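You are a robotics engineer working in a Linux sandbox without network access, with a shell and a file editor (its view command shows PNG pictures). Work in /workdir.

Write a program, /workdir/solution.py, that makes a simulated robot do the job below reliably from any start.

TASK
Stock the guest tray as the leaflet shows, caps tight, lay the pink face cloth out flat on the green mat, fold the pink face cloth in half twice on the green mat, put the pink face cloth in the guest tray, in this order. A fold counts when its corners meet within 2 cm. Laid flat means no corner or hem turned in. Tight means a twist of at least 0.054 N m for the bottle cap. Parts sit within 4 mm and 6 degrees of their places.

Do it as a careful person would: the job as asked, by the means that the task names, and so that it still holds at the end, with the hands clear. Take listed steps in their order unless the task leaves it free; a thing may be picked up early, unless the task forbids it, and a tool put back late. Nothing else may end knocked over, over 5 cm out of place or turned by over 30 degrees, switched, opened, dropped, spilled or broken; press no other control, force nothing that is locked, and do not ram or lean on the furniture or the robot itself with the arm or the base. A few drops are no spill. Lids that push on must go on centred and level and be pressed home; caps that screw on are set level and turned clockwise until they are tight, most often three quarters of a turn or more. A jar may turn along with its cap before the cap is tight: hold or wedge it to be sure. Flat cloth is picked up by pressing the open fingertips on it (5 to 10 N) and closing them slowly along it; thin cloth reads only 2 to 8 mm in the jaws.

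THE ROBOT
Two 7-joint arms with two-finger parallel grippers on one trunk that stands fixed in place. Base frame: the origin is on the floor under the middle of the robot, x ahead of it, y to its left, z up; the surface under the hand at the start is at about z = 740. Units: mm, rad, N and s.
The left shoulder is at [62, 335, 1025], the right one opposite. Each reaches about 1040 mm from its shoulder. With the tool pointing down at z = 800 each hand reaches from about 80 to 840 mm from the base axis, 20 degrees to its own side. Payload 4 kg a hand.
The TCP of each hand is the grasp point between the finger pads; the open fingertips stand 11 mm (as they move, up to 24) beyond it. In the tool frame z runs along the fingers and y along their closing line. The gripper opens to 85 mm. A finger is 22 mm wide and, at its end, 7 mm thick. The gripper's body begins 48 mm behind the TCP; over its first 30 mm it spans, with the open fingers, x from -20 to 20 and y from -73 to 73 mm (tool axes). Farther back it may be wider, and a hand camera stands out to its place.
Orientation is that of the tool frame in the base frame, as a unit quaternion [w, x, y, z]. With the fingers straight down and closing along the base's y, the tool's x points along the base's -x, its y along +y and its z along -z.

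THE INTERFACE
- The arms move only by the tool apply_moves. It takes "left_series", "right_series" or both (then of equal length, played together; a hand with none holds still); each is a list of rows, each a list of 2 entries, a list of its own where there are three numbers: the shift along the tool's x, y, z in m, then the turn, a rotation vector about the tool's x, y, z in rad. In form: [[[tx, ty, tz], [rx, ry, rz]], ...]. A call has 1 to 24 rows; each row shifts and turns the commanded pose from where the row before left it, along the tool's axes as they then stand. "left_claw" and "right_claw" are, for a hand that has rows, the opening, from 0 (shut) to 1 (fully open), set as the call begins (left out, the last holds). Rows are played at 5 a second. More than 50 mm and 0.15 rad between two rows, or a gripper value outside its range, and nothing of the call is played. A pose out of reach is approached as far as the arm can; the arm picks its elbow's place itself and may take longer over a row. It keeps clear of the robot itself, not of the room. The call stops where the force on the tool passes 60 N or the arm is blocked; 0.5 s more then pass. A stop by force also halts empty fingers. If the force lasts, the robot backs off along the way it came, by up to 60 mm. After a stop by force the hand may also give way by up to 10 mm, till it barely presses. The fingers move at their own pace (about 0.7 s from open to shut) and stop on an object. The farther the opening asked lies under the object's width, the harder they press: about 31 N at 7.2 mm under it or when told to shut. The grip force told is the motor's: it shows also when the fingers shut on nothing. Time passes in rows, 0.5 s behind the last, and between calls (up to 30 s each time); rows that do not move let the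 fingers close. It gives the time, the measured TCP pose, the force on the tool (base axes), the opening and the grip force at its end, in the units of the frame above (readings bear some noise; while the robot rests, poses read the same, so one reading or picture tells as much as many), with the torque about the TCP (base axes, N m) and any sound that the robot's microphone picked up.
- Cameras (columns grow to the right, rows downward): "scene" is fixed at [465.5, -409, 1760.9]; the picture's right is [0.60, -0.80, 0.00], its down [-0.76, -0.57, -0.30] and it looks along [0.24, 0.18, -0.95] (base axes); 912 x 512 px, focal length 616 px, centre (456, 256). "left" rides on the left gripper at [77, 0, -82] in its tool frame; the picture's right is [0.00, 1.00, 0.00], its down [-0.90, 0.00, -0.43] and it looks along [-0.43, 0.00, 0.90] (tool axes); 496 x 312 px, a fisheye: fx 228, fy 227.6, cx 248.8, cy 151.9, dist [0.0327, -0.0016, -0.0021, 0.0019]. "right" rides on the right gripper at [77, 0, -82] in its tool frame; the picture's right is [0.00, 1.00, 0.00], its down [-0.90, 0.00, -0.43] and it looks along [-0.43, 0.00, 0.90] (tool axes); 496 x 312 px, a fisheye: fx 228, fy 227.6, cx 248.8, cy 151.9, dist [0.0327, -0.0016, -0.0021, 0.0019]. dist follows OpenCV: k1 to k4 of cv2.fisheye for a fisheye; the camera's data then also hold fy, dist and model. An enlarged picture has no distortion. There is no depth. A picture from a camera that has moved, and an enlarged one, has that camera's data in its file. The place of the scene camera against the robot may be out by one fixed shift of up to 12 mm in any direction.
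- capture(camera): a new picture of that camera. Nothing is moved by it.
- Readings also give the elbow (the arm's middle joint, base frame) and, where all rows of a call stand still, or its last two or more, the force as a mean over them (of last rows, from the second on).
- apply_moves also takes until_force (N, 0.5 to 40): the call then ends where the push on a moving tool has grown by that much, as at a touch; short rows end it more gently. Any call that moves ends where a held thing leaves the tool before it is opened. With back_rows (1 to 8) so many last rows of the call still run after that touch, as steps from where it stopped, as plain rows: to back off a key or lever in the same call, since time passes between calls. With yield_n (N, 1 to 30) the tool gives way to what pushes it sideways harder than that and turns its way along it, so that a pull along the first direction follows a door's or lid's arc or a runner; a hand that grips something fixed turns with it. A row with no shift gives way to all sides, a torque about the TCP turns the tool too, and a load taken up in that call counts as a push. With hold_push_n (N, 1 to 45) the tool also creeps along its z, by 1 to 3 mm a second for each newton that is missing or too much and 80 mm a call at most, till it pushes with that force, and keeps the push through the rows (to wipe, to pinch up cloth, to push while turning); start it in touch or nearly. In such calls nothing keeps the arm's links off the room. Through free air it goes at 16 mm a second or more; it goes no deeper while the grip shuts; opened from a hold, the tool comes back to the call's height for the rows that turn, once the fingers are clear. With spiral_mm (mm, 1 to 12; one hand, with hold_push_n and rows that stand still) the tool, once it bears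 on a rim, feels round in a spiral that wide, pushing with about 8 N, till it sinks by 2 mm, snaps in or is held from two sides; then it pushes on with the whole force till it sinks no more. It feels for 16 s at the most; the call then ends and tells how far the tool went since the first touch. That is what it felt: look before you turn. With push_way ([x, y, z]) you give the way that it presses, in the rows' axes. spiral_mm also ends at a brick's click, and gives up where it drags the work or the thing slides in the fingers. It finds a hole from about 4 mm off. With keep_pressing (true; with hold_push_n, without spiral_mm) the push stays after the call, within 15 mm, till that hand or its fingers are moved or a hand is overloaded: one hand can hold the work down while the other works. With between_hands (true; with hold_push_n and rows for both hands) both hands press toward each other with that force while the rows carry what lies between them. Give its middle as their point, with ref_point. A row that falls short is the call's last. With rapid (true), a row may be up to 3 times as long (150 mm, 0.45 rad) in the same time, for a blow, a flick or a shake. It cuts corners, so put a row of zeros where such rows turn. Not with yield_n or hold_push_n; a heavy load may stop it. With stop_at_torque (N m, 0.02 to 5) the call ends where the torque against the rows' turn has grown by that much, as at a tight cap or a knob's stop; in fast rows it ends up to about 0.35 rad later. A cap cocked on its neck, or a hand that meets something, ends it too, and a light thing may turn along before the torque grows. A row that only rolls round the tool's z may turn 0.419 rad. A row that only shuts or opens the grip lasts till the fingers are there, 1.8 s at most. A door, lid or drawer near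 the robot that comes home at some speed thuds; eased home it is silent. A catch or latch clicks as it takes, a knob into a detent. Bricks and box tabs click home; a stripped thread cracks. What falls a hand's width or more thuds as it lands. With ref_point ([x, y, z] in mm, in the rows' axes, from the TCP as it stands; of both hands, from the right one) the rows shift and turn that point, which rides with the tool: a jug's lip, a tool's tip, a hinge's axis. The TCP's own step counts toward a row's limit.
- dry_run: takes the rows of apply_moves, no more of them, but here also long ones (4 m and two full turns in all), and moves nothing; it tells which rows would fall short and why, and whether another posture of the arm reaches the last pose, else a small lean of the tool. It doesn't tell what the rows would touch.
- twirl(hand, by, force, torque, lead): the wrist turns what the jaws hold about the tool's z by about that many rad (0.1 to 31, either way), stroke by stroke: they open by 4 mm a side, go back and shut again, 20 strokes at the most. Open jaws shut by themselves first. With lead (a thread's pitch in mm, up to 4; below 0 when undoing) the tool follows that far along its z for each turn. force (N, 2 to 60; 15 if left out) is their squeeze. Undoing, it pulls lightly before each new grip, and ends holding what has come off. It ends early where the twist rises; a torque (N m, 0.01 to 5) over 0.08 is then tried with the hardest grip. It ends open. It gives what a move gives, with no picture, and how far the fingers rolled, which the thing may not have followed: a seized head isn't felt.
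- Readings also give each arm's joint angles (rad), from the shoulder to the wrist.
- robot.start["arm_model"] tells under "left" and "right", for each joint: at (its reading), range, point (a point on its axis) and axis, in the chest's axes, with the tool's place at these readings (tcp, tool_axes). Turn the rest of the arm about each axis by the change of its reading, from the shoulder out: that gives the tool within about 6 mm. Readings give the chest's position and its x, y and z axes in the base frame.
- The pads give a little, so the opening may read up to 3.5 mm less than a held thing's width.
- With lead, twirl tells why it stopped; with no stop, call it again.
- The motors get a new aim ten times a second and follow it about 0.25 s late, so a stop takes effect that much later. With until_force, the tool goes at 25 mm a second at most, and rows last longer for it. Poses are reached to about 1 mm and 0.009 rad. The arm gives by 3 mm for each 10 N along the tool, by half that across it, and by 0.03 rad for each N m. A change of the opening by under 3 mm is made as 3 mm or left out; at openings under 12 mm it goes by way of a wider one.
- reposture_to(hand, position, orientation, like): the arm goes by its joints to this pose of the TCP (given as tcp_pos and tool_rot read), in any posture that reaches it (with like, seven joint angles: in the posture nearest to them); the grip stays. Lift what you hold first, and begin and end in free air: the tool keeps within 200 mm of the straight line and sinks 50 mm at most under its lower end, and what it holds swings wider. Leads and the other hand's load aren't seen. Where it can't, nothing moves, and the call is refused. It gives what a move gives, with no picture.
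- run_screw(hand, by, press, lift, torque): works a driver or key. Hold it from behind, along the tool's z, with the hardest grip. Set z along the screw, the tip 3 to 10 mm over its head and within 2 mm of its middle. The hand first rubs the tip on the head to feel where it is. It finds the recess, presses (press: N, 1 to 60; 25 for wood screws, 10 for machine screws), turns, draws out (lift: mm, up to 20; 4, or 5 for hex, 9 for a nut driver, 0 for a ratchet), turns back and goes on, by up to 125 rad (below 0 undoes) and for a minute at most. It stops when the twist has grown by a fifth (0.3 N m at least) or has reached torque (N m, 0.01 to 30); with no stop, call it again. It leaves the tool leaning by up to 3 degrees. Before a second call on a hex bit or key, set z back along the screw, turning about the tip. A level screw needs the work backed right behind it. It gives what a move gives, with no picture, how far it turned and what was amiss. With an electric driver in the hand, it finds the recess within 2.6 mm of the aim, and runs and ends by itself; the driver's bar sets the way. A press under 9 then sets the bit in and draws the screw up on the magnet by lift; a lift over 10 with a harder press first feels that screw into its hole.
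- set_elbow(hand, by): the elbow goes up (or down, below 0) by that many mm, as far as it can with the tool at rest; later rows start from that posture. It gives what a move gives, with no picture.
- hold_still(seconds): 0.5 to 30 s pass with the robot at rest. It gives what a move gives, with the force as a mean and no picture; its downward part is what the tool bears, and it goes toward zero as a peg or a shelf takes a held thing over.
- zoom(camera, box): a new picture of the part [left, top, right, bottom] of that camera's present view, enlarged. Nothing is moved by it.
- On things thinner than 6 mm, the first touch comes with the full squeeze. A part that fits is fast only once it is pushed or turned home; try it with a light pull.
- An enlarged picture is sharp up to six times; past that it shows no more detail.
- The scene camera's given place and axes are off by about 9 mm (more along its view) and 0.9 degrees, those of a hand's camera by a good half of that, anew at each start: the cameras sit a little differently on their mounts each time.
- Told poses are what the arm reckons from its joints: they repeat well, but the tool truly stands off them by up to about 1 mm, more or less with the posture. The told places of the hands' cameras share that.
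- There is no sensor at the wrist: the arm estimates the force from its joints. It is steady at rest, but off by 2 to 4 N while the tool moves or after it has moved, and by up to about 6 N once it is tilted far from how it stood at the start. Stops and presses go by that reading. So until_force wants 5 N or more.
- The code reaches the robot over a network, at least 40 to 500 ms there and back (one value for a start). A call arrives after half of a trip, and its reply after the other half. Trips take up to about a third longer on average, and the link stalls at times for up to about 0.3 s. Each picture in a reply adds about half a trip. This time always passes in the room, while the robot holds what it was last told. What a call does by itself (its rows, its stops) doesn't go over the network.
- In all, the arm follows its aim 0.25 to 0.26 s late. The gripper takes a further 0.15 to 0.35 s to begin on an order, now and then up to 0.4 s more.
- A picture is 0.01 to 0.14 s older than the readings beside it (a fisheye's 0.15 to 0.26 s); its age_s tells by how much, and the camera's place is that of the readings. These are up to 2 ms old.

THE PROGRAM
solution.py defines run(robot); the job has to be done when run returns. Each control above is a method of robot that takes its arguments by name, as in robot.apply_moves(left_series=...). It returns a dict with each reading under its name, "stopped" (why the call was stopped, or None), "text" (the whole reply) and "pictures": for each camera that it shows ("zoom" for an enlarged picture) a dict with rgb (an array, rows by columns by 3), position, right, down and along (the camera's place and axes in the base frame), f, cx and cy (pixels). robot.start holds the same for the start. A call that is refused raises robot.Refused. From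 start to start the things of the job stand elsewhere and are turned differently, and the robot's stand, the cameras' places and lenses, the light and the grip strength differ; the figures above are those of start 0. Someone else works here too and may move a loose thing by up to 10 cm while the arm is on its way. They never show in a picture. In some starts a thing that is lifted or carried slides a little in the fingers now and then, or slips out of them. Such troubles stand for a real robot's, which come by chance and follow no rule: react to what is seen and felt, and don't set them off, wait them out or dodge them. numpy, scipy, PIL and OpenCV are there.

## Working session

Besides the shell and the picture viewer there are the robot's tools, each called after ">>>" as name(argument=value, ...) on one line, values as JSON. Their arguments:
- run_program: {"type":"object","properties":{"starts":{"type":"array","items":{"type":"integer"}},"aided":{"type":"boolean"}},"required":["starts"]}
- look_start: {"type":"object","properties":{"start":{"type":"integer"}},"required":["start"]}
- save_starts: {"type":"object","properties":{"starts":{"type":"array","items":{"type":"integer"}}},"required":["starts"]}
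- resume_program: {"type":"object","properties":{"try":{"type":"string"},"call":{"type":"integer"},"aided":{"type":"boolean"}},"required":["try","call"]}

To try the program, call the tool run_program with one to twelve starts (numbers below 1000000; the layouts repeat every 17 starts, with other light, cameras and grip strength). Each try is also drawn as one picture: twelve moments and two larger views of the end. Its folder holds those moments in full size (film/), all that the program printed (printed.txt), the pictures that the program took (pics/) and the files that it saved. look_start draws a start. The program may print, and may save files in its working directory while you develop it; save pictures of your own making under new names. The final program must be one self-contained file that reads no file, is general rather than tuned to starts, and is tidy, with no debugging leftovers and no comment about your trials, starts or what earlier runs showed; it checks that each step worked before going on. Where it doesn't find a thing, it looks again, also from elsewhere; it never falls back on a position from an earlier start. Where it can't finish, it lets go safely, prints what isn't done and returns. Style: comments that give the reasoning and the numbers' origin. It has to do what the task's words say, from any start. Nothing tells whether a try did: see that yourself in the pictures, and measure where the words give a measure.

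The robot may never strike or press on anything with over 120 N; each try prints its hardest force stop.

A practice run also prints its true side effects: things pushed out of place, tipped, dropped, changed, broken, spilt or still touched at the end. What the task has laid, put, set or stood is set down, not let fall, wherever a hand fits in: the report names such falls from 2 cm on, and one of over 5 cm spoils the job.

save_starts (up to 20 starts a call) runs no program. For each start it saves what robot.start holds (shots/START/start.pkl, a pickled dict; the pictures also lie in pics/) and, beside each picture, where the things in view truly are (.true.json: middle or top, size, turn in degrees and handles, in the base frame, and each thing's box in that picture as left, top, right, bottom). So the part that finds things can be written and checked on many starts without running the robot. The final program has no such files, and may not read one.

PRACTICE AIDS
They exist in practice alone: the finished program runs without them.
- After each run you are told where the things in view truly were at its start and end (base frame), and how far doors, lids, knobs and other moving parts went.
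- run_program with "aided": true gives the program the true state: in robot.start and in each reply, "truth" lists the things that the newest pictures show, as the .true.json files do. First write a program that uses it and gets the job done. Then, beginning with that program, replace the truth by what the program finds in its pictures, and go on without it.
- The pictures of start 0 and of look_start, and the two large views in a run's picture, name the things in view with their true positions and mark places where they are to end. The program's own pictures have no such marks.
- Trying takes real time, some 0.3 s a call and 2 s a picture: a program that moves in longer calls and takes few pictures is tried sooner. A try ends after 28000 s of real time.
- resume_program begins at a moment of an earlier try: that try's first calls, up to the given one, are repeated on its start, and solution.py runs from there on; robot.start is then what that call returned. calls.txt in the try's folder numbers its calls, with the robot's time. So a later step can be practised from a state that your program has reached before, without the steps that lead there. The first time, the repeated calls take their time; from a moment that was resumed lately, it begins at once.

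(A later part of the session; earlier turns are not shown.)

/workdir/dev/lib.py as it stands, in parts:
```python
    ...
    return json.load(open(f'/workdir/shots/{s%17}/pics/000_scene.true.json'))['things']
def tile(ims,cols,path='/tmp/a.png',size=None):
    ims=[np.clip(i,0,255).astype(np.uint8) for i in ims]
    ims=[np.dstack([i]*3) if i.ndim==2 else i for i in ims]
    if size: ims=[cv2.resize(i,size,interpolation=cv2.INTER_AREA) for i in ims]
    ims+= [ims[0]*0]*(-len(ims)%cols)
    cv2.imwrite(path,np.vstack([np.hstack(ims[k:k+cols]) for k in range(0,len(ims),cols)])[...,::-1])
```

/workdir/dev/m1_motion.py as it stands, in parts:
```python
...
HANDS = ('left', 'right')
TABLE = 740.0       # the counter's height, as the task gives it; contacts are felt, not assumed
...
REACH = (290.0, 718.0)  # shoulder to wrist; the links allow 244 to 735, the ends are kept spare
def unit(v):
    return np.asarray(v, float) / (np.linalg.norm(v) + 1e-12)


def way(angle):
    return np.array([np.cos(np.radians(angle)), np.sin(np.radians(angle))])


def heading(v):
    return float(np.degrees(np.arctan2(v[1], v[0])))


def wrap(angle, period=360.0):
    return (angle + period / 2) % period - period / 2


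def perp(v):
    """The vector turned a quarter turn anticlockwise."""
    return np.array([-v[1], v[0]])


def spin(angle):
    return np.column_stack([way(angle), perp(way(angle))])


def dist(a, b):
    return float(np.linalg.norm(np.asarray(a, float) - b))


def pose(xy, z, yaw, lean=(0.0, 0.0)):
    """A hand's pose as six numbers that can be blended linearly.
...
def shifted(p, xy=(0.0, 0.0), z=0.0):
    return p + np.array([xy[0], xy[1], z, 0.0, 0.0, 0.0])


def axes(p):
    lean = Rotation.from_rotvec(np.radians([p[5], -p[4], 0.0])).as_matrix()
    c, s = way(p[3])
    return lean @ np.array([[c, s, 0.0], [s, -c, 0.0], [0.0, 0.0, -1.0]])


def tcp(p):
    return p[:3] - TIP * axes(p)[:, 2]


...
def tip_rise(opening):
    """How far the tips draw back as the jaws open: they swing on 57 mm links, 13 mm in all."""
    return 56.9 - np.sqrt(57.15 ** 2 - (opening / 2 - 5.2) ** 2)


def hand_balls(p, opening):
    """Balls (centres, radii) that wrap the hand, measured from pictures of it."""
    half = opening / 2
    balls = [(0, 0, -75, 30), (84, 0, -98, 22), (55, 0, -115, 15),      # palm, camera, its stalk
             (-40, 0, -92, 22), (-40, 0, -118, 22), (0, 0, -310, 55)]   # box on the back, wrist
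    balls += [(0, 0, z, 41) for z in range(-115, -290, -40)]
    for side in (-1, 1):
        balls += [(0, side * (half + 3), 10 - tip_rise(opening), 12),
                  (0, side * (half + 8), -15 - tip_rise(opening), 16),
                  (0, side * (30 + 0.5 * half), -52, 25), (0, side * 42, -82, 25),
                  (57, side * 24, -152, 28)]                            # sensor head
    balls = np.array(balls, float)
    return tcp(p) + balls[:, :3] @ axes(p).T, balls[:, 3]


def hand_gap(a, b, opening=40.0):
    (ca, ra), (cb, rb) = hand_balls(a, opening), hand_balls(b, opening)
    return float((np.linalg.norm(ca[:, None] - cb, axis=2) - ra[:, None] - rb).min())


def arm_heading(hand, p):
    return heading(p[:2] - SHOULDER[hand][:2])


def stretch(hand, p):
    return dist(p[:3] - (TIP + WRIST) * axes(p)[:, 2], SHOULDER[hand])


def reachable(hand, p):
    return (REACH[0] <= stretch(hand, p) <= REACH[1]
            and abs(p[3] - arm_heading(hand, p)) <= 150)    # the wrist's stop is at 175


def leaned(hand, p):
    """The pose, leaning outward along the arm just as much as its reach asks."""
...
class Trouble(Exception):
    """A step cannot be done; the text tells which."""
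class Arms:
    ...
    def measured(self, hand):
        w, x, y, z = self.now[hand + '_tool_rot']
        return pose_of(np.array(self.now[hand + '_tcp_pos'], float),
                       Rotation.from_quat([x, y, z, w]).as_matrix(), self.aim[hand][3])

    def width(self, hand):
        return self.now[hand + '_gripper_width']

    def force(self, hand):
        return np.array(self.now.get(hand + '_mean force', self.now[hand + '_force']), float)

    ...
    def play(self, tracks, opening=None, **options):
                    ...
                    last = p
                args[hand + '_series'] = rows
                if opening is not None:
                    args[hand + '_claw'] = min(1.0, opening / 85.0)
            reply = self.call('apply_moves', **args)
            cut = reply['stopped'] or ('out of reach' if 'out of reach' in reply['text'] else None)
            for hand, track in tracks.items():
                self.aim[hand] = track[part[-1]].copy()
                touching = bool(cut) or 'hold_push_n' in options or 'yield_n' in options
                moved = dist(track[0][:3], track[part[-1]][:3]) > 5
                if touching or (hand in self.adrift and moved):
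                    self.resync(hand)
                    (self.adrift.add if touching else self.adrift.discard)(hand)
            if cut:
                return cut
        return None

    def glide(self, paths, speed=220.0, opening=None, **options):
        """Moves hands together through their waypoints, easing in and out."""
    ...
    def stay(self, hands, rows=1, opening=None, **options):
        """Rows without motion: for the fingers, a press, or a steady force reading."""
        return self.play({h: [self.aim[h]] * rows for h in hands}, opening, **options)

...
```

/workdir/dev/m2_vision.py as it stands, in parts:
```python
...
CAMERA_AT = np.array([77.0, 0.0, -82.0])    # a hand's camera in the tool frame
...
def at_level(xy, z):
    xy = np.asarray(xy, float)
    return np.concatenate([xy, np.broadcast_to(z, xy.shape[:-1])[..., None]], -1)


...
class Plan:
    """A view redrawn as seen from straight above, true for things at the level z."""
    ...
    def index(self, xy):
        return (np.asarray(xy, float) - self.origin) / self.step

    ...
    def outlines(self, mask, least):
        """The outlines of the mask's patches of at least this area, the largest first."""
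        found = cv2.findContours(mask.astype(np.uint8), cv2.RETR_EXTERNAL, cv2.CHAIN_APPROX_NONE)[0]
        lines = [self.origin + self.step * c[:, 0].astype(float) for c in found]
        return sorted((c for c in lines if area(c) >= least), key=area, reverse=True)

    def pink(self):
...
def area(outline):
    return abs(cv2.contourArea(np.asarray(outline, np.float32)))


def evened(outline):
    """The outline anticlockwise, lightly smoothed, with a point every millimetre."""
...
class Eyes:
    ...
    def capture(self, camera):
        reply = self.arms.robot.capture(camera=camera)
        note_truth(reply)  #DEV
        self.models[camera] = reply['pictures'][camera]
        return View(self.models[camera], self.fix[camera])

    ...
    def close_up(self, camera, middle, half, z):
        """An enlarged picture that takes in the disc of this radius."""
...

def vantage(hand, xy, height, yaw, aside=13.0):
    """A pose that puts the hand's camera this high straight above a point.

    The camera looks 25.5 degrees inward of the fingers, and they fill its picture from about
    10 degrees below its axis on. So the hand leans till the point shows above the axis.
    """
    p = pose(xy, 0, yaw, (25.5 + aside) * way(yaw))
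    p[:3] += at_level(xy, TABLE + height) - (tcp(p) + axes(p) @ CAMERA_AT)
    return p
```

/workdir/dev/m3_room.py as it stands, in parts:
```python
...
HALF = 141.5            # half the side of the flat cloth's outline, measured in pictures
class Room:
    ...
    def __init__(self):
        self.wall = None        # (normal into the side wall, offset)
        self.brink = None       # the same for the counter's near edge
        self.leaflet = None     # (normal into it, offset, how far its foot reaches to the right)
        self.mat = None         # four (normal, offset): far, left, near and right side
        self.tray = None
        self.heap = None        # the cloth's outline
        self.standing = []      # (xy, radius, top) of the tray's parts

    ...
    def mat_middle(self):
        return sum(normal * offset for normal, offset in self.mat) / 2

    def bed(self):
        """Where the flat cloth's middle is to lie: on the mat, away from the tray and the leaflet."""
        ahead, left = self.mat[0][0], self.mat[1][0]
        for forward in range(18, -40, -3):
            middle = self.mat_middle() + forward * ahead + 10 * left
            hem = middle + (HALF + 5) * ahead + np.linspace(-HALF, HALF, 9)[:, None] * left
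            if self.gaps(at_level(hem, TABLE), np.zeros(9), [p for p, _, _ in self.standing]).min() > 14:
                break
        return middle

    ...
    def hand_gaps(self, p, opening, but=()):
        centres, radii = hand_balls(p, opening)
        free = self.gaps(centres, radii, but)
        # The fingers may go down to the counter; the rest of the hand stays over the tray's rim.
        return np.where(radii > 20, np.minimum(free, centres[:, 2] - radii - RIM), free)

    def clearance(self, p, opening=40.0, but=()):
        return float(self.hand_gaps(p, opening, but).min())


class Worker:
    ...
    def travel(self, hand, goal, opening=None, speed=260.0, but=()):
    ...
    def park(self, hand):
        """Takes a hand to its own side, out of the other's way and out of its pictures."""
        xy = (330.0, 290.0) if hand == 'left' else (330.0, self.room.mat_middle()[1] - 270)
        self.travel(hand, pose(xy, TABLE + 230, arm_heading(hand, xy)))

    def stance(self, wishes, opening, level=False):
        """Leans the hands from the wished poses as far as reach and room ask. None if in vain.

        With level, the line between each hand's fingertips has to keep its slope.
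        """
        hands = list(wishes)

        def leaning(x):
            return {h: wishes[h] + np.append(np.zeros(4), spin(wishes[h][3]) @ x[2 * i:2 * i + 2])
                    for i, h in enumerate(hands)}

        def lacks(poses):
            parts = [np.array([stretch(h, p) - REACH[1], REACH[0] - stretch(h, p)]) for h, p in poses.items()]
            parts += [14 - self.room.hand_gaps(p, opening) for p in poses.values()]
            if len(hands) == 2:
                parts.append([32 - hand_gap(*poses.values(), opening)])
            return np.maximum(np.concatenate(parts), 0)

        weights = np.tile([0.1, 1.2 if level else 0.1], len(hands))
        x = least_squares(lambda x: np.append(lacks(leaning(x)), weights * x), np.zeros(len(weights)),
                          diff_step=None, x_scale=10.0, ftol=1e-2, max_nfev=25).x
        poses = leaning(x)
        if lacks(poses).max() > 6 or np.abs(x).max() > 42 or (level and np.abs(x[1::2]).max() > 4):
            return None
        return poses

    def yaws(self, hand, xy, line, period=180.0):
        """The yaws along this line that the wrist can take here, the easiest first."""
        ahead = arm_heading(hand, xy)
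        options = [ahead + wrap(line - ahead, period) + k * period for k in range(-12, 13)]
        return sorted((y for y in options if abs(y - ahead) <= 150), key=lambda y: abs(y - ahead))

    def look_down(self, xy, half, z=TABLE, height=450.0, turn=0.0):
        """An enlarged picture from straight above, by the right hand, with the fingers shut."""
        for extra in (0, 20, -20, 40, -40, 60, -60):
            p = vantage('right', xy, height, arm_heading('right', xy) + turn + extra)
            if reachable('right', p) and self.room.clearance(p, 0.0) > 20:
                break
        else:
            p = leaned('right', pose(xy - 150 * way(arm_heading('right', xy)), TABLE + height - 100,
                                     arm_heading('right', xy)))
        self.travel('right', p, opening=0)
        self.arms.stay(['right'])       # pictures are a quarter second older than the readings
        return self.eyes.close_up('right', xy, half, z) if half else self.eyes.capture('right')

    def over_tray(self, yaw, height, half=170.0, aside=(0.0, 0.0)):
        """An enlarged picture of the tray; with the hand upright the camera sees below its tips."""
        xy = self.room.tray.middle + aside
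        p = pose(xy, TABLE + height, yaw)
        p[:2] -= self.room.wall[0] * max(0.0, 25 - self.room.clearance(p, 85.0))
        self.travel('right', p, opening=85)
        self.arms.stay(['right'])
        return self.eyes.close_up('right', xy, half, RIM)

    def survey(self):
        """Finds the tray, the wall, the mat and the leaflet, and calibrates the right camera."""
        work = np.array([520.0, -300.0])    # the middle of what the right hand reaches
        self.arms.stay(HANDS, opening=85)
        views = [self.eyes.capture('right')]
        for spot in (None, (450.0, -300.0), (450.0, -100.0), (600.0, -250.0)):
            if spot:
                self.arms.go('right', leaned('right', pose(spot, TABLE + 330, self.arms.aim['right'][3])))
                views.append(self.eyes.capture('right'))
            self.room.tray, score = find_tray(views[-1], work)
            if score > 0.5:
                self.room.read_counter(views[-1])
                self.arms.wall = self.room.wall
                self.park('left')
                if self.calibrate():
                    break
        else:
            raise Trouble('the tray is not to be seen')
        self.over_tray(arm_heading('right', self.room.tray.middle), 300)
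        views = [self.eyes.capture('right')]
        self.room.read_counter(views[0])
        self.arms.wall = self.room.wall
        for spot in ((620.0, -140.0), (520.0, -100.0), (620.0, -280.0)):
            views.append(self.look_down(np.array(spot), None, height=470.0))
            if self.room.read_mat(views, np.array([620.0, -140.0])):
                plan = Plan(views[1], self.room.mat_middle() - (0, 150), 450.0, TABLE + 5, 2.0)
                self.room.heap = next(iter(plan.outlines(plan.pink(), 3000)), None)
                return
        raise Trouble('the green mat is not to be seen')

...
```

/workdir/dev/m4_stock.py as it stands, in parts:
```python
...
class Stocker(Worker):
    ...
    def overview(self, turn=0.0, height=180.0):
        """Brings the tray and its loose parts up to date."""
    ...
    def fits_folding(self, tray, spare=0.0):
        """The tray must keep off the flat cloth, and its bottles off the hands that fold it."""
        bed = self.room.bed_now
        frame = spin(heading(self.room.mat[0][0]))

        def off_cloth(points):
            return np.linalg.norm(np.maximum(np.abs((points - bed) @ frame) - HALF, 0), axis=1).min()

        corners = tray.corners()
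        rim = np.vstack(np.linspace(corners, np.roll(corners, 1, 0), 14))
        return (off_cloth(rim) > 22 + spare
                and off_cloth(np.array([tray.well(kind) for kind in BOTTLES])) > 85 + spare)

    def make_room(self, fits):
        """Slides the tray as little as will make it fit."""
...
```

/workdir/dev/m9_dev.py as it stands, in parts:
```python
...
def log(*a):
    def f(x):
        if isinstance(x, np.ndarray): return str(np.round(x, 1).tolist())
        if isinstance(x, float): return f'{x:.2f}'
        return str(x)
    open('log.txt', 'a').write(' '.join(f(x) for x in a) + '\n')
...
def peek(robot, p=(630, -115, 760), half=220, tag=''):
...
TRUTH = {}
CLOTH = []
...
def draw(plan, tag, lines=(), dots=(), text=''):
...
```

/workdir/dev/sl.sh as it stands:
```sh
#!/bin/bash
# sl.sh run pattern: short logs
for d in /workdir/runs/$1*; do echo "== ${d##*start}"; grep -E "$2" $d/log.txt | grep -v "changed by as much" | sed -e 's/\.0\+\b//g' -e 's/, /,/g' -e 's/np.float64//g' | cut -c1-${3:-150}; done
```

```bash
cd /workdir/dev; python3 - <<'E'
s=open('m2_vision.py').read()
a=s.index('def vantage')
s=s[:a]+'''def vantage(xy, height, yaw, lean):
    """A pose that puts a hand's camera this high straight above a point."""
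    p = pose(xy, 0, yaw, lean * way(yaw))
    p[:3] += at_level(xy, TABLE + height) - (tcp(p) + axes(p) @ CAMERA_AT)
    return p
'''
open('m2_vision.py','w').write(s)
s=open('m1_motion.py').read()
s=s.replace('''def hand_balls(''','''def touching(p, opening):
    """The pose moved so that the lowest edges of the open fingertips are where its point was."""
    x, _, z = axes(p).T
    return p + np.append(z * tip_rise(opening) + x * 11 * np.clip(x[2] / 0.1, -1, 1), np.zeros(3))


def hand_balls(''')
s=s.replace("touching = bool(cut)","pushed = bool(cut)").replace("if touching or (hand","if pushed or (hand").replace("self.adrift.add if touching else","self.adrift.add if pushed else")
open('m1_motion.py','w').write(s)
s=open('m3_room.py').read()
a=s.index('    def stance'); b=s.index('    def yaws')
s=s[:a]+'''    def stance(self, wishes, opening, swivel=None):
        """Leans the hands from the wished poses as far as reach and room ask.

        Returns the poses and how many mm they still lack. For a pinch both fingertips must touch:
        then the hands lean only across their closing lines, and may swivel by about this much.
        """
        def posed(x):
            poses = {}
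            for (hand, p), (first, second) in zip(wishes.items(), x.reshape(-1, 2)):
                if swivel:
                    lean = spin(second) @ p[4:] + first * way(p[3] + second)
                    poses[hand] = touching(pose(p, p[2], p[3] + second, lean), opening)
                else:
                    poses[hand] = pose(p, p[2], p[3], p[4:] + (first, second))
            return poses

        def lacks(poses):
            parts = [[32 - hand_gap(*poses.values(), opening)]] if len(poses) == 2 else []
            for hand, p in poses.items():
                parts += [[stretch(hand, p) - REACH[1], REACH[0] - stretch(hand, p), dist(p[4:], 0) - 42,
                           abs(p[3] - arm_heading(hand, p)) - 150], 10 - self.room.hand_gaps(p, opening)]
            return np.maximum(np.concatenate(parts), 0)

        weights = np.tile([0.1, 3 / swivel if swivel else 0.1], len(wishes))
        fit = least_squares(lambda x: np.append(lacks(posed(x)), weights * x), np.zeros(len(weights)),
                            x_scale=10.0, ftol=1e-2, max_nfev=25)
        return posed(fit.x), float(lacks(posed(fit.x)).max())

'''+s[b:]
a=s.index('    def look_down'); b=s.index('    def over_tray')
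s=s[:a]+'''    def look_down(self, xy, half, height, lean=14.0, yaw=0.0):
        """A picture by the right hand from as nearly straight above as it can get, enlarged to this radius.

        The camera looks 25.5 degrees inward of the fingers, and its view is free from 13 degrees
        below that axis to 38 above; a lean of 14 puts the point in the middle of the free part.
        """
        for back in range(0, 400, 25):
            spot = xy - back * unit(xy - (300.0, -150.0))
            p = vantage(spot, height, yaw, lean + np.degrees(np.arctan2((xy - spot) @ way(yaw), height)))
            if reachable('right', p) and self.room.clearance(p, 85.0) > 20:
                break
        self.travel('right', p, opening=85)
        self.arms.stay(['right'])       # pictures are a quarter second older than the readings
        return self.eyes.close_up('right', xy, half, TABLE) if half else self.eyes.capture('right')

'''+s[b:]
s=s.replace("views.append(self.look_down(np.array(spot), None, height=470.0))","views.append(self.look_down(np.array(spot), None, 470.0, 36.0, arm_heading('right', spot)))")
open('m3_room.py','w').write(s)
s=open('m4_stock.py').read()
s=s.replace("bed = self.room.bed_now\n","bed = self.room.bed\n")
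open('m4_stock.py','w').write(s)
s=open('m3_room.py').read()
s=s.replace("    def bed(self):","    def find_bed(self):").replace("        self.tray = None\n","        self.bed = None         # where the flat cloth's middle is to lie\n        self.tray = None\n")
s=s.replace("                plan = Plan(views[1], self.room.mat_middle()","                self.room.bed = self.room.find_bed()\n                plan = Plan(views[1], self.room.mat_middle()")
open('m3_room.py','w').write(s)
E
cat > m2c_shape.py <<'E'


# ---------------------------------------------------------------- the cloth in pictures

def fit_line(points, toward):
    """A point on the line through the points, and its direction, which runs about this way."""
    middle = points.mean(0)
    along = np.linalg.svd(points - middle, full_matrices=False)[2][0]
    return middle, along * np.sign(along @ toward)


def crossing(first, second):
    (p, u), (q, v) = first, second
    return p + u * ((q - p) @ perp(v)) / (u @ perp(v) + 1e-9)


class Corner:
    """A sharp point of the outline, and how likely it is one of the cloth's own corners."""

    def __init__(self, outline, at):
        self.at = at
        sides = [outline[(at + sign * np.arange(5, 30)) % len(outline)] for sign in (1, -1)]
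        lines = [fit_line(side, side[-1] - side[0]) for side in sides]
        self.angle = (heading(lines[1][1]) - heading(lines[0][1])) % 360
        self.inward = heading(lines[0][1]) + self.angle / 2
        blunt = dist(crossing(*lines), outline[at])
        self.xy = crossing(*lines) if blunt < 6 else outline[at]
        # An own corner is square and sharp; where two folds meet the outline is round.
        self.merit = float(np.exp(-((self.angle - 86) / 28) ** 2 - (max(blunt - 3, 0) / 4) ** 2))

    def spot(self):
        """Where to pinch: 15 inside both hems."""
        return self.xy + way(self.inward) * min(15.5 / np.sin(np.radians(self.angle / 2)), 32.0)


class Shape:
    """The cloth as one picture shows it."""

    def __init__(self, plan, outline):
        self.plan, self.outline, self.area = plan, evened(outline), area(outline)
        moments = cv2.moments(outline.astype(np.float32))
        self.middle = np.array([moments['m10'], moments['m01']]) / moments['m00']

    def corners(self):
        ring, angle = self.outline, 0
        for k in (10, 20):
            on, back = np.roll(ring, -k, 0) - ring, np.roll(ring, k, 0) - ring
            angle = angle + np.degrees(np.arctan2(*back.T[::-1]) - np.arctan2(*on.T[::-1])) % 360 / 2
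        sharp = (angle == ndimage.minimum_filter1d(angle, 31, mode='wrap')) & (angle < 135)
        return [Corner(ring, at) for at in np.flatnonzero(sharp)]

    def hems(self):
        """Pairs of corners, anticlockwise, that may be the ends of one hem: (merit, first, second)."""
        corners, count, found = self.corners(), len(self.outline), []
        for first in corners:
            for second in corners:
                length, span = (second.at - first.at) % count, dist(first.xy, second.xy)
                if 130 < span < 2 * HALF + 12:
                    # A hem that waves up and down looks short; one that is hidden in part, long.
                    miss = (length - 2 * HALF) / (45 if length < 2 * HALF else 70)
                    between = sum(1 - 0.6 * c.angle / 135 for c in corners if 0 < (c.at - first.at) % count < length)
                    fit = max(np.exp(-miss ** 2 - between), 0.1 * span / (2 * HALF))
                    found.append((first.merit * second.merit * fit, first, second))
        return sorted(found, key=lambda hem: -hem[0])

    def box(self, ahead):
        """The four-sided figure that fits best: near right, far right, far left and near left."""
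        turn = cv2.minAreaRect(self.outline.astype(np.float32))[2]
        turn, lines = ahead + wrap(turn - ahead, 90), []
        for normal in way(turn + np.array([180, 270, 0, 90])).T:
            out, along = self.outline @ normal, self.outline @ perp(normal)
            side = self.outline[(out > out.max() - 35) & (along > along.min() + 20) & (along < along.max() - 20)]
            for slack in (12, 5, 3):
                lines_now = fit_line(side, perp(normal))
                miss = np.abs((side - lines_now[0]) @ perp(lines_now[1]))
                side = side[miss <= max(slack, np.median(miss))]
            lines.append(lines_now)
        return np.array([crossing(lines[i], lines[(i + 1) % 4]) for i in range(4)])

    def dents(self, box):
        """How far the outline strays from the box, at its worst."""
        edges = np.vstack(np.linspace(box, np.roll(box, -1, 0), 60))
        apart = np.linalg.norm(edges[:, None] - self.outline[::2], axis=2)
        return float(max(apart.min(0).max(), apart.min(1).max()))


def side_lengths(box):
    """Those of the right, far, left and near side."""
    return np.linalg.norm(np.roll(box, -1, 0) - box, axis=1)
E
cat > m5_cloth.py <<'E'


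# ---------------------------------------------------------------- the cloth

LAYER = 5.0         # the cloth's thickness, as the pictures show it
PINCH = 40.0        # the opening that gathers enough of it for a firm hold


class Folder(Stocker):
    """Lays the cloth out, folds it and puts it in the tray."""

    def ahead(self):
        return heading(self.room.mat[0][0])

    def on_bed(self, forward, left):
        return self.room.bed + spin(self.ahead()) @ (forward, left)

    def see(self, xy, half=260.0, height=480.0, z=TABLE + 4):
        """The cloth's shape from straight above it; where it is not in view, it is sought."""
        self.park('left')
        spots = [self.room.bed, self.on_bed(80, -300), self.on_bed(-200, -150), self.on_bed(-100, 200)]
        for _ in range(8):
            view = self.look_down(xy, half, height, yaw=self.ahead())
            plan = Plan(view, xy, half, z)
            found = plan.outlines(plan.pink(), 2500)
            if found:
                shape = Shape(plan, found[0])
                if dist(shape.middle, xy) < 0.25 * half:
                    self.room.heap = shape.outline
                    return shape
                xy = shape.middle
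            elif spots:
                xy, half, height = spots.pop(0), 300.0, 480.0
        raise Trouble('the pink cloth is not to be seen')

    def pinch(self, poses, opening, hover=45.0):
        """Presses the open fingertips on the cloth and shuts them. Tells whether all hold some."""
        arms = self.arms
        for hand in sorted(poses, reverse=True):
            self.travel(hand, shifted(poses[hand], z=hover), opening)
        arms.glide({h: shifted(p, z=1) for h, p in poses.items()}, 25, until_force=12)
        arms.stay(poses, 3, hold_push_n=7)
        arms.stay(poses, 2, opening=0, hold_push_n=7)
        log(' pinch', [(h[0], arms.width(h), np.round(arms.aim[h][2:]).tolist()) for h in poses])  #DEV
        return all(arms.width(hand) > 0.8 for hand in poses)

    def let_go(self, hands, opening=30.0, away=(0.0, 0.0)):
        arms = self.arms
        arms.stay(hands, 3, opening=opening)
        arms.glide({h: leaned(h, shifted(arms.aim[h], away, 60)) for h in hands}, 100)

    def follow(self, wishes, speed=120.0):
        """Moves the hands that hold the cloth through wished poses. Tells whether they still hold it."""
        steps = [self.stance(wish, 10.0) for wish in wishes]
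        if max(lack for _, lack in steps) > 6: log('  lacks', [round(l) for _, l in steps])  #DEV
        cut = self.arms.glide({h: [poses[h] for poses, _ in steps] for h in wishes[0]}, speed)
        return cut in (None, 'out of reach') and all(self.arms.width(hand) > 0.5 for hand in wishes[0])

    # ---- laying it out

    def hold_for(self, first, second):
        """The best way to pinch both ends of a hem: (cost, poses, the way to lay it), or None.

        A pinch leaves the hem as a stub outside the fingers, and the cloth only falls flat if that
        stub leads as it is laid. So the hem is turned to the far side, or else to the near one.
        """
        options = []
        for lay, ends in ((0, {'right': (first, -45), 'left': (second, 45)}),
                          (180, {'left': (first, -45), 'right': (second, 45)})):
            across = heading(ends['left'][0].xy - ends['right'][0].xy)
            turn = wrap(across - self.ahead() - 90)
            if abs(turn) > 105:
                continue
            for flips in ((0, 0), (0, 1), (1, 0), (1, 1)):      # cameras inward or outward
                wishes = {}
                for hand, flip, side in zip(HANDS, flips, (-1, 1)):
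                    corner, off = ends[hand]
                    yaw = self.ahead() + 90 * side + turn
                    yaw += np.clip(wrap(corner.inward + off - yaw), -50, 50)
                    wishes[hand] = pose(corner.spot(), TABLE + 4, yaw - 180 * side * flip, 12 * way(yaw))
                poses, lack = self.stance(wishes, PINCH, swivel=25.0)
                swivel = sum(abs(poses[h][3] - wishes[h][3]) for h in HANDS)
                if lack < 5 and swivel < 60:
                    cost = lay / 4 + abs(turn) / 4 + swivel + 15 * sum(flips)
                    options.append((cost, poses, lay, flips, {h: poses[h][3] - wishes[h][3] for h in HANDS}))
                    if swivel < 15:
                        break
        return min(options, key=lambda option: option[0], default=None)

    def spread(self, poses, lay, flips, swivels):
        """Lifts the cloth by two corners, draws its hem straight and lays it out on the mat."""
        arms = self.arms
        if not self.pinch(poses, PINCH):
            return self.let_go(HANDS)

        def pair(middle, z, turn, span, forward):
            across = self.ahead() + 90 + turn
            return {hand: pose(middle - side * span / 2 * way(across), z,
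                               across - 90 + side * (90 - 180 * flip) + swivels[hand],
                               side * 15 * way(across) + forward * way(self.ahead() + lay))
                    for hand, flip, side in zip(HANDS, flips, (-1, 1))}

        def along(forward):
            return self.room.bed + forward * way(self.ahead() + lay)

        left, right = (arms.aim[hand][:2] for hand in HANDS)
        middle, span = (left + right) / 2, dist(left, right) - 4
        turn = wrap(heading(left - right) - self.ahead() - 90)
        arms.glide({h: leaned(h, shifted(arms.aim[h], z=30)) for h in HANDS}, 80)
        # The cloth hangs 250 below the tips, and has to turn clear of the counter.
        wishes = [pair(middle + (along(-120) - middle) * share, TABLE + z, turn * (1 - turned), span, 0)
                  for share, z, turned in ((0.1, 100, 0), (0.4, 220, 0.15), (0.7, 300, 0.4), (0.9, 310, 0.7), (1, 310, 1))]
        held = self.follow(wishes)
        if held:
            out = way(self.ahead() + 90) * (300 - span) / 2
            arms.glide({'left': shifted(arms.aim['left'], out), 'right': shifted(arms.aim['right'], -out)}, 25, until_force=5)
            span = dist(arms.measured('left')[:2], arms.measured('right')[:2]) - 8
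            log(' taut', span + 8, arms.force('left'), arms.force('right'))  #DEV
            held = self.follow([pair(along(-135), TABLE + 305, 0, span, 10)], 60)
            arms.stay(HANDS, 4)
            if PEEK: peek(arms.robot, (*self.room.bed, 880))  #DEV
        # The lower hem comes down first and stays; the tips end 23 short of the hem they hold.
        held = self.follow([pair(along(forward), TABLE + z, 0, span, lean) for forward, z, lean
                            in ((-147, 265, 10), (-47, 140, 10), (83, 30, 20), (114, 12, 20))]) and held
        self.let_go(HANDS)

    def tow(self, spot, line, path):
        """Pinches the cloth with the right hand and draws it along."""
        options = [self.stance({'right': pose(spot, TABLE + 4, yaw)}, PINCH, swivel=60.0)
                   for yaw in self.yaws('right', spot, line)]
        poses, lack = min(options, key=lambda option: option[1])
        if lack > 6:
            return False
        if self.pinch(poses, PINCH, 70):
            start = self.arms.aim['right']
            self.follow([{'right': pose(xy, TABLE + z, start[3] + turn)} for xy, z, turn in [(start, 45, 0)] + path])
        self.let_go(['right'])
        return True

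    def is_flat(self, shape):
        box = shape.box(self.ahead())
        on_mat = min(offset - (box @ normal).max() for normal, offset in self.room.mat)
        log(' flat?', side_lengths(box), shape.dents(box), shape.area / (2 * HALF) ** 2, on_mat)  #DEV
        return np.abs(side_lengths(box) - 2 * HALF).max() < 8 and shape.dents(box) < 7 and on_mat > -3

    def lay_flat(self):
        """Returns the flat cloth's shape."""
        xy = self.room.heap.mean(0) if self.room.heap is not None else self.room.bed
        for count in range(ROUNDS):
            shape = self.see(xy)
            xy, hems = self.room.bed, shape.hems()
            draw(shape.plan, 'cloth', [shape.outline] + [[a.xy, b.xy] for _, a, b in hems[:1]], [[c.xy for c in shape.corners()], TRUTH['pink face cloth'][0]['own_corners'] if 'pink face cloth' in TRUTH else []], ' '.join(f'{h[0]:.2f}' for h in hems[:4]))  #DEV
            if shape.area > 0.85 * (2 * HALF) ** 2 and self.is_flat(shape):
                return shape
            if count == ROUNDS - 1: break  #DEV
            holds = [(merit * np.exp(-hold[0] / 80), hold) for merit, first, second in hems[:5] if merit > 0.05
                     for hold in [self.hold_for(first, second)] if hold]
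            log('holds', [(round(m, 2), round(h[0]), h[2], h[3]) for m, h in holds])  #DEV
            if holds:
                self.spread(*max(holds, key=lambda hold: hold[0])[1][1:])
            elif MODE == 'A':
                _, first, second = hems[0]
                inward = perp(unit(second.xy - first.xy))
                off = shape.outline - (first.xy + second.xy) / 2
                spot = shape.outline[np.argmax(off @ inward - 0.7 * np.abs(off @ perp(inward)))]
                spot = spot + 22 * unit(shape.middle - spot)
                self.tow(spot, heading(inward) + 90, [(self.on_bed(70, -130), 45, -30), (self.on_bed(10, 10), 45, -30), (self.on_bed(-140, 60), 45, -10), (self.on_bed(-160, 60), 15, -10)])
            else:
                corner = max(shape.corners(), key=lambda c: c.merit * np.exp(c.xy[1] / 400))
                self.tow(corner.spot(), corner.inward + 90, [(self.on_bed(90, -130), 45, 0), (self.on_bed(20, 0), 45, 0), (self.on_bed(-110, 90), 45, 0), (self.on_bed(-130, 100), 15, 0)])
        raise Trouble('the cloth is not laid out flat')
E
cat > e1.py <<'E'
MODE='A'; ROUNDS=4; PEEK=False
def run(robot):
    w=Folder(robot); room=w.room
    w.survey()
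    log('bed',room.bed-room.mat_middle(),room.mat_middle())
    try:
        w.overview()
        w.make_room(w.fits_folding)
        CLOTH.append(1)
        w.lay_flat()
    except Trouble as e: print(e)
E
cat > x.sh <<'E'
cd /workdir/dev; cat m1_motion.py m2_vision.py m2b_find.py m2c_shape.py m3_room.py m4_stock.py m5_cloth.py m9_dev.py e1.py > ../solution.py; python3 -c "exec(open(\"../solution.py\").read())" && echo built
E
bash x.sh
```

```text
built
```

>>> run_program(starts=[0,10,11,13], aided=true)

```text
start 0: the program ran to its end; ended at 175 s after 87 calls; force stops 0; side effects: none; picture: runs/026_start0/film.png
truly, at the start (base frame, mm): guest tray middle [530.0, -300.0, 750.0], turned 70.0 degrees; little shampoo bottle middle [514.0, -206.0, 780.0], turned 70.0 degrees; little lotion bottle middle [481.0, -299.0, 780.0], turned 70.0 degrees; round soap middle [595.0, -240.0, 757.0], turned 70.0 degrees; bottle cap middle [539.0, -273.0, 753.0], turned 70.0 degrees; bottle cap middle [570.0, -335.0, 753.0], turned 70.0 degrees; pink face cloth middle [792.0, -425.0, 761.0], its own corners [[814.0, -353.0, 744.0], [739.0, -418.0, 743.0], [773.0, -565.0, 743.0], [892.0, -370.0, 744.0]], 33% lying open; green mat top [640.0, -115.0, 740.0], turned -90.0 degrees; guest tray inside top [541.0, -268.0, 745.0], turned 70.0 degrees; yellow t-shirt middle [624.0, 154.0, 763.0], its own corners (two of the hem, then the upper outer ends) [[535.0, 135.0, 742.0], [605.0, 76.0, 755.0], [679.0, 67.0, 751.0], [589.0, 256.0, 741.0]], the middle of its top edge [731.0, 122.0, 754.0], 24% lying open
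truly, at the end (base frame, mm): guest tray middle [490.0, -408.0, 750.0], turned 70.0 degrees; little shampoo bottle middle [476.0, -314.0, 780.0], turned 70.0 degrees; little lotion bottle middle [441.0, -407.0, 780.0], turned 70.0 degrees; round soap middle [556.0, -349.0, 757.0], turned 70.0 degrees; bottle cap middle [500.0, -382.0, 753.0], turned 70.0 degrees; bottle cap middle [530.0, -444.0, 753.0], turned 70.0 degrees; pink face cloth middle [662.0, -102.0, 743.0], its own corners [[523.0, 38.0, 743.0], [531.0, -240.0, 748.0], [797.0, -239.0, 744.0], [796.0, 33.0, 743.0]], 100% lying open; green mat top [640.0, -115.0, 740.0], turned -90.0 degrees; guest tray inside top [502.0, -377.0, 745.0], turned 70.0 degrees; folded blue t-shirt middle [611.0, 394.0, 770.0], turned -89.0 degrees; folded blue t-shirt middle [607.0, 387.0, 750.0], turned -91.0 degrees; yellow t-shirt middle [624.0, 154.0, 763.0], its own corners (two of the hem, then the upper outer ends) [[535.0, 135.0, 742.0], [605.0, 76.0, 755.0], [679.0, 67.0, 751.0], [589.0, 256.0, 741.0]], the middle of its top edge [731.0, 122.0, 754.0], 24% lying open
the cloth is not laid out flat

start 10: the program ran to its end; ended at 156 s after 80 calls; force stops 0; side effects: none; picture: runs/026_start10/film.png
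truly, at the start (base frame, mm): guest tray middle [485.0, -407.0, 750.0], turned 104.0 degrees; little shampoo bottle middle [420.0, -338.0, 780.0], turned 104.0 degrees; little lotion bottle middle [444.0, -434.0, 780.0], turned 104.0 degrees; round soap middle [505.0, -321.0, 757.0], turned 104.0 degrees; bottle cap middle [478.0, -380.0, 753.0], turned 104.0 degrees; bottle cap middle [538.0, -414.0, 753.0], turned 104.0 degrees; pink face cloth middle [806.0, -405.0, 762.0], its own corners [[806.0, -327.0, 746.0], [753.0, -410.0, 743.0], [825.0, -544.0, 743.0], [881.0, -325.0, 744.0]], 33% lying open; green mat top [640.0, -115.0, 740.0], turned -90.0 degrees; guest tray inside top [476.0, -374.0, 745.0], turned 104.0 degrees; yellow t-shirt middle [624.0, 155.0, 763.0], its own corners (two of the hem, then the upper outer ends) [[535.0, 135.0, 742.0], [605.0, 76.0, 755.0], [679.0, 67.0, 751.0], [589.0, 256.0, 741.0]], the middle of its top edge [731.0, 122.0, 754.0], 24% lying open
truly, at the end (base frame, mm): guest tray middle [484.0, -425.0, 750.0], turned 103.0 degrees; little shampoo bottle middle [421.0, -354.0, 780.0], turned 103.0 degrees; little lotion bottle middle [443.0, -451.0, 780.0], turned 103.0 degrees; round soap middle [507.0, -339.0, 757.0], turned 103.0 degrees; bottle cap middle [478.0, -397.0, 753.0], turned 103.0 degrees; bottle cap middle [537.0, -433.0, 753.0], turned 103.0 degrees; pink face cloth middle [585.0, -85.0, 750.0], its own corners [[698.0, 13.0, 745.0], [709.0, -195.0, 743.0], [517.0, -224.0, 756.0], [509.0, -77.0, 755.0]], 63% lying open; green mat top [640.0, -115.0, 740.0], turned -90.0 degrees; guest tray inside top [477.0, -392.0, 745.0], turned 103.0 degrees; yellow t-shirt middle [624.0, 155.0, 763.0], its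 own corners (two of the hem, then the upper outer ends) [[535.0, 135.0, 742.0], [605.0, 76.0, 755.0], [679.0, 67.0, 751.0], [589.0, 256.0, 741.0]], the middle of its top edge [731.0, 122.0, 754.0], 24% lying open; guest tray leaflet middle [925.0, -54.0, 873.0], turned -96.0 degrees; folded blue t-shirt middle [607.0, 387.0, 750.0], turned -91.0 degrees; folded blue t-shirt middle [611.0, 394.0, 770.0], turned -89.0 degrees; laundry basket middle [915.0, 355.0, 765.0], turned -90.0 degrees
the left hand did not get through (out of reach)

start 11: the program ran to its end; ended at 165 s after 81 calls; force stops 0; side effects: none; picture: runs/026_start11/film.png
truly, at the start (base frame, mm): guest tray middle [555.0, -536.0, 750.0], turned 124.0 degrees; little shampoo bottle middle [470.0, -494.0, 780.0], turned 124.0 degrees; little lotion bottle middle [526.0, -575.0, 780.0], turned 124.0 degrees; round soap middle [545.0, -449.0, 757.0], turned 124.0 degrees; bottle cap middle [539.0, -513.0, 753.0], turned 124.0 degrees; bottle cap middle [607.0, -524.0, 753.0], turned 124.0 degrees; pink face cloth middle [838.0, -513.0, 762.0], its own corners [[884.0, -456.0, 745.0], [790.0, -488.0, 743.0], [785.0, -643.0, 743.0], [941.0, -484.0, 744.0]], 33% lying open; green mat top [690.0, -215.0, 740.0], turned -90.0 degrees; guest tray inside top [536.0, -509.0, 745.0], turned 124.0 degrees; yellow t-shirt middle [674.0, 54.0, 763.0], its own corners (two of the hem, then the upper outer ends) [[585.0, 35.0, 742.0], [655.0, -24.0, 755.0], [729.0, -33.0, 751.0], [639.0, 156.0, 741.0]], the middle of its top edge [781.0, 22.0, 754.0], 24% lying open
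truly, at the end (base frame, mm): guest tray middle [555.0, -536.0, 750.0], turned 124.0 degrees; little shampoo bottle middle [470.0, -494.0, 780.0], turned 124.0 degrees; little lotion bottle middle [526.0, -575.0, 780.0], turned 124.0 degrees; round soap middle [545.0, -449.0, 757.0], turned 124.0 degrees; bottle cap middle [539.0, -513.0, 753.0], turned 124.0 degrees; bottle cap middle [607.0, -524.0, 753.0], turned 124.0 degrees; pink face cloth middle [711.0, -256.0, 749.0], its own corners [[761.0, -109.0, 743.0], [742.0, -350.0, 743.0], [539.0, -323.0, 743.0], [807.0, -368.0, 748.0]], 56% lying open; green mat top [690.0, -215.0, 740.0], turned -90.0 degrees; guest tray inside top [536.0, -509.0, 745.0], turned 124.0 degrees; folded blue t-shirt middle [661.0, 294.0, 770.0], turned -89.0 degrees; folded blue t-shirt middle [657.0, 287.0, 750.0], turned -91.0 degrees; guest tray leaflet middle [943.0, -184.0, 873.0], turned -87.0 degrees
the cloth is not laid out flat

start 13: the program ran to its end; ended at 180 s after 87 calls; force stops 0; side effects: none; picture: runs/026_start13/film.png
truly, at the start (base frame, mm): guest tray middle [487.0, -390.0, 750.0], turned 56.0 degrees; little shampoo bottle middle [495.0, -295.0, 780.0], turned 56.0 degrees; little lotion bottle middle [440.0, -377.0, 780.0], turned 56.0 degrees; round soap middle [565.0, -348.0, 757.0], turned 56.0 degrees; bottle cap middle [502.0, -367.0, 753.0], turned 56.0 degrees; bottle cap middle [517.0, -434.0, 753.0], turned 56.0 degrees; pink face cloth middle [771.0, -438.0, 761.0], its own corners [[801.0, -369.0, 745.0], [718.0, -425.0, 743.0], [734.0, -575.0, 743.0], [873.0, -388.0, 744.0]], 34% lying open; green mat top [640.0, -115.0, 740.0], turned -90.0 degrees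; guest tray inside top [506.0, -362.0, 745.0], turned 56.0 degrees; yellow t-shirt middle [624.0, 154.0, 763.0], its own corners (two of the hem, then the upper outer ends) [[535.0, 135.0, 742.0], [605.0, 76.0, 755.0], [679.0, 67.0, 751.0], [589.0, 256.0, 741.0]], the middle of its top edge [731.0, 122.0, 754.0], 24% lying open
truly, at the end (base frame, mm): guest tray middle [487.0, -429.0, 750.0], turned 72.0 degrees; little shampoo bottle middle [470.0, -336.0, 780.0], turned 72.0 degrees; little lotion bottle middle [439.0, -430.0, 780.0], turned 72.0 degrees; round soap middle [551.0, -368.0, 757.0], turned 72.0 degrees; bottle cap middle [496.0, -403.0, 753.0], turned 72.0 degrees; bottle cap middle [529.0, -464.0, 753.0], turned 72.0 degrees; pink face cloth middle [605.0, -109.0, 743.0], its own corners [[467.0, 28.0, 743.0], [474.0, -251.0, 744.0], [741.0, -242.0, 746.0], [738.0, 31.0, 744.0]], 99% lying open; green mat top [640.0, -115.0, 740.0], turned -90.0 degrees; guest tray inside top [498.0, -398.0, 745.0], turned 72.0 degrees; folded blue t-shirt middle [611.0, 394.0, 770.0], turned -89.0 degrees; folded blue t-shirt middle [607.0, 387.0, 750.0], turned -91.0 degrees; yellow t-shirt middle [624.0, 154.0, 763.0], its own corners (two of the hem, then the upper outer ends) [[535.0, 135.0, 742.0], [605.0, 76.0, 755.0], [679.0, 67.0, 751.0], [589.0, 256.0, 741.0]], the middle of its top edge [731.0, 122.0, 754.0], 24% lying open; guest tray leaflet middle [873.0, -18.0, 873.0], turned -93.0 degrees
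the cloth is not laid out flat
```

```bash
cd /workdir; bash dev/sl.sh 026 'holds|pinch|taut|flat|lacks|!|bed' 170; cat > dev/cm.sh <<'E'
#!/bin/bash
# cm.sh run pattern ncols width: one row of drawn plans per start
cd /workdir; python3 - "$@" <<'P'
import sys,glob,cv2,numpy as np
run,pat,n,w=sys.argv[1],sys.argv[2],int(sys.argv[3]),int(sys.argv[4])
per=int(sys.argv[5]) if len(sys.argv)>5 else 1
rows=[]
for d in sorted(glob.glob(f'runs/{run}*'),key=lambda d:int(d.split('start')[1])):
    import re
    fs=[f for f in sorted(glob.glob(d+'/v*.png')) if re.search(pat,f.split('/')[-1])]
    fs=fs[:n] if len(sys.argv)<7 else fs[-n:]
    ims=[cv2.resize(cv2.imread(f),(w,w),interpolation=cv2.INTER_AREA) for f in fs]
    ims+=[np.zeros((w,w,3),np.uint8) for _ in range(n-len(ims))]
    cv2.putText(ims[0],d.split('start')[1],(3,w-8),0,.6,(0,255,255),2)
    rows.append(np.hstack(ims))
rows+=[rows[0]*0]*(-len(rows)%per)
cv2.imwrite('/tmp/a.png',np.vstack([np.hstack(rows[i:i+per]) for i in range(0,len(rows),per)]))
P
E
bash dev/cm.sh 026 cloth 4 420
```

```text
== 0
bed [17.9,10.2] [639.6,-113.5]
holds []
  ! 68.60 ['right hand out of reach,approached as far as the arm can: row 1']
 pinch [('r',6.8,[759,59,1,-0])]
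holds [((0.82),1,0,(0,0)),((0.15),53,180,(0,0)),((0.07),53,180,(0,0)),((0.04),46,180,(0,0)),((0.06),8,0,(0,0))]
 pinch [('l',4.4,[744,-76,3,-12]),('r',4.4,[745,47,8,9])]
 taut 230.30 [-2.7,-5.6,1.6] [0,0.2,1.9]
 flat? [272.5,276.2,277.3,278.4] 4.33 0.95 13.55
holds [((0.53),45,180,(0,0)),((0.64),28,0,(0,0)),((0.79),11,0,(0,0)),((0.42),57,0,(1,0)),((0.09),0,0,(0,0))]
 pinch [('l',4.4,[746,-81,4,-25]),('r',4.4,[745,86,1,14])]
 taut 229.31 [-1,-3.7,0.8] [1.8,2,1.4]
 flat? [272.7,275.7,276.3,280.2] 4.23 0.95 11.41
== 10
bed [-6,10] [644,-113]
  ! 39.40 ['right hand out of reach,approached as far as the arm can: row 1']
holds []
  ! 68.20 ['right hand out of reach,approached as far as the arm can: row 1']
 pinch [('r',3.8,[758,75,1,-0])]
  ! 86.10 ['stopped in row 13 (right hand): the held thing left the tool; the commanded pose is now the measured one']
holds [((0.03),78,180,(0,0))]
  ! 101.30 ['right hand out of reach,approached as far as the arm can: row 1']
 pinch [('l',5.6,[751,-189,40,-7]),('r',5.9,[744,120,-6,14])]
 taut 174.76 [-0.2,-5.2,-1.6] [0.7,3.1,-0.1]
holds [((0.37),27,0,(0,0)),((0.18),2,0,(0,0)),((0.03),46,180,(0,0)),((0.04),15,0,(0,0)),((0.02),73,180,(0,0))]
  ! 153.50 ['left hand out of reach,approached as far as the arm can: row 10 (row 10: the arm would meet the other arm; short by 25 mm and 0.052 rad)']
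  ! 154.40 ['left hand out of reach,approached as far as the arm can: row 1']
  ! 155.20 ['left hand out of reach,approached as far as the arm can: row 1 (row 1: the arm would meet the other arm; short by 12 mm and 0.017 rad)']
  ! 156.10 ['left hand out of reach,approached as far as the arm can: row 1']
== 11
bed [-9.1,9.9] [690.1,-216.1]
  ! 38.50 ['right hand out of reach,approached as far as the arm can: row 1']
holds []
 pinch [('r',13.3,[759,30,13,7])]
holds [((0.06),13,0,(0,0)),((0.03),73,180,(0,1)),((0.02),63,0,(0,0))]
 pinch [('l',4.3,[750,-32,16,-10]),('r',4.9,[746,133,-13,14])]
 taut 169.51 [-0.8,-4.4,0.5] [-0.4,-1.1,1.6]
holds [((0.52),48,180,(0,0)),((0.31),84,180,(0,1)),((0.09),3,0,(0,0)),((0.05),49,0,(0,0))]
 pinch [('l',5.5,[749,-140,-9,-8]),('r',4.3,[745,88,1,12])]
  ! 143.70 ['stopped in row 9 (left hand): the held thing left the tool; the commanded pose is now the measured one']
== 13
bed [-36.2,9.4] [640.3,-118.1]
  ! 40 ['right hand out of reach,approached as far as the arm can: row 1']
holds []
  ! 70 ['right hand out of reach,approached as far as the arm can: row 1']
 pinch [('r',3.6,[755,54,1,-0])]
holds [((0.27),1,0,(0,0)),((0.1),55,180,(0,0)),((0.08),11,0,(0,0)),((0.04),56,180,(0,0)),((0.04),45,180,(0,0))]
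 pinch [('l',4.3,[748,-78,3,-14]),('r',4.3,[744,59,7,11])]
 taut 182.66 [-0.5,-1.2,0.9] [-0.5,0.2,-2.2]
 flat? [269.1,271.7,271.1,277.4] 4.32 0.92 -12.53
holds [((0.53),45,180,(0,0)),((0.69),22,0,(0,0)),((0.57),31,0,(0,0)),((0.7),14,0,(0,0)),((0.09),0,0,(0,0))]
 pinch [('l',4,[745,-92,-0,-12]),('r',4,[743,104,-1,5])]
 taut 221.29 [0,-0.4,-2.1] [-0.8,-1.5,-1.8]
 flat? [268.2,272.6,274.9,276.9] 4.37 0.93 7.76
```

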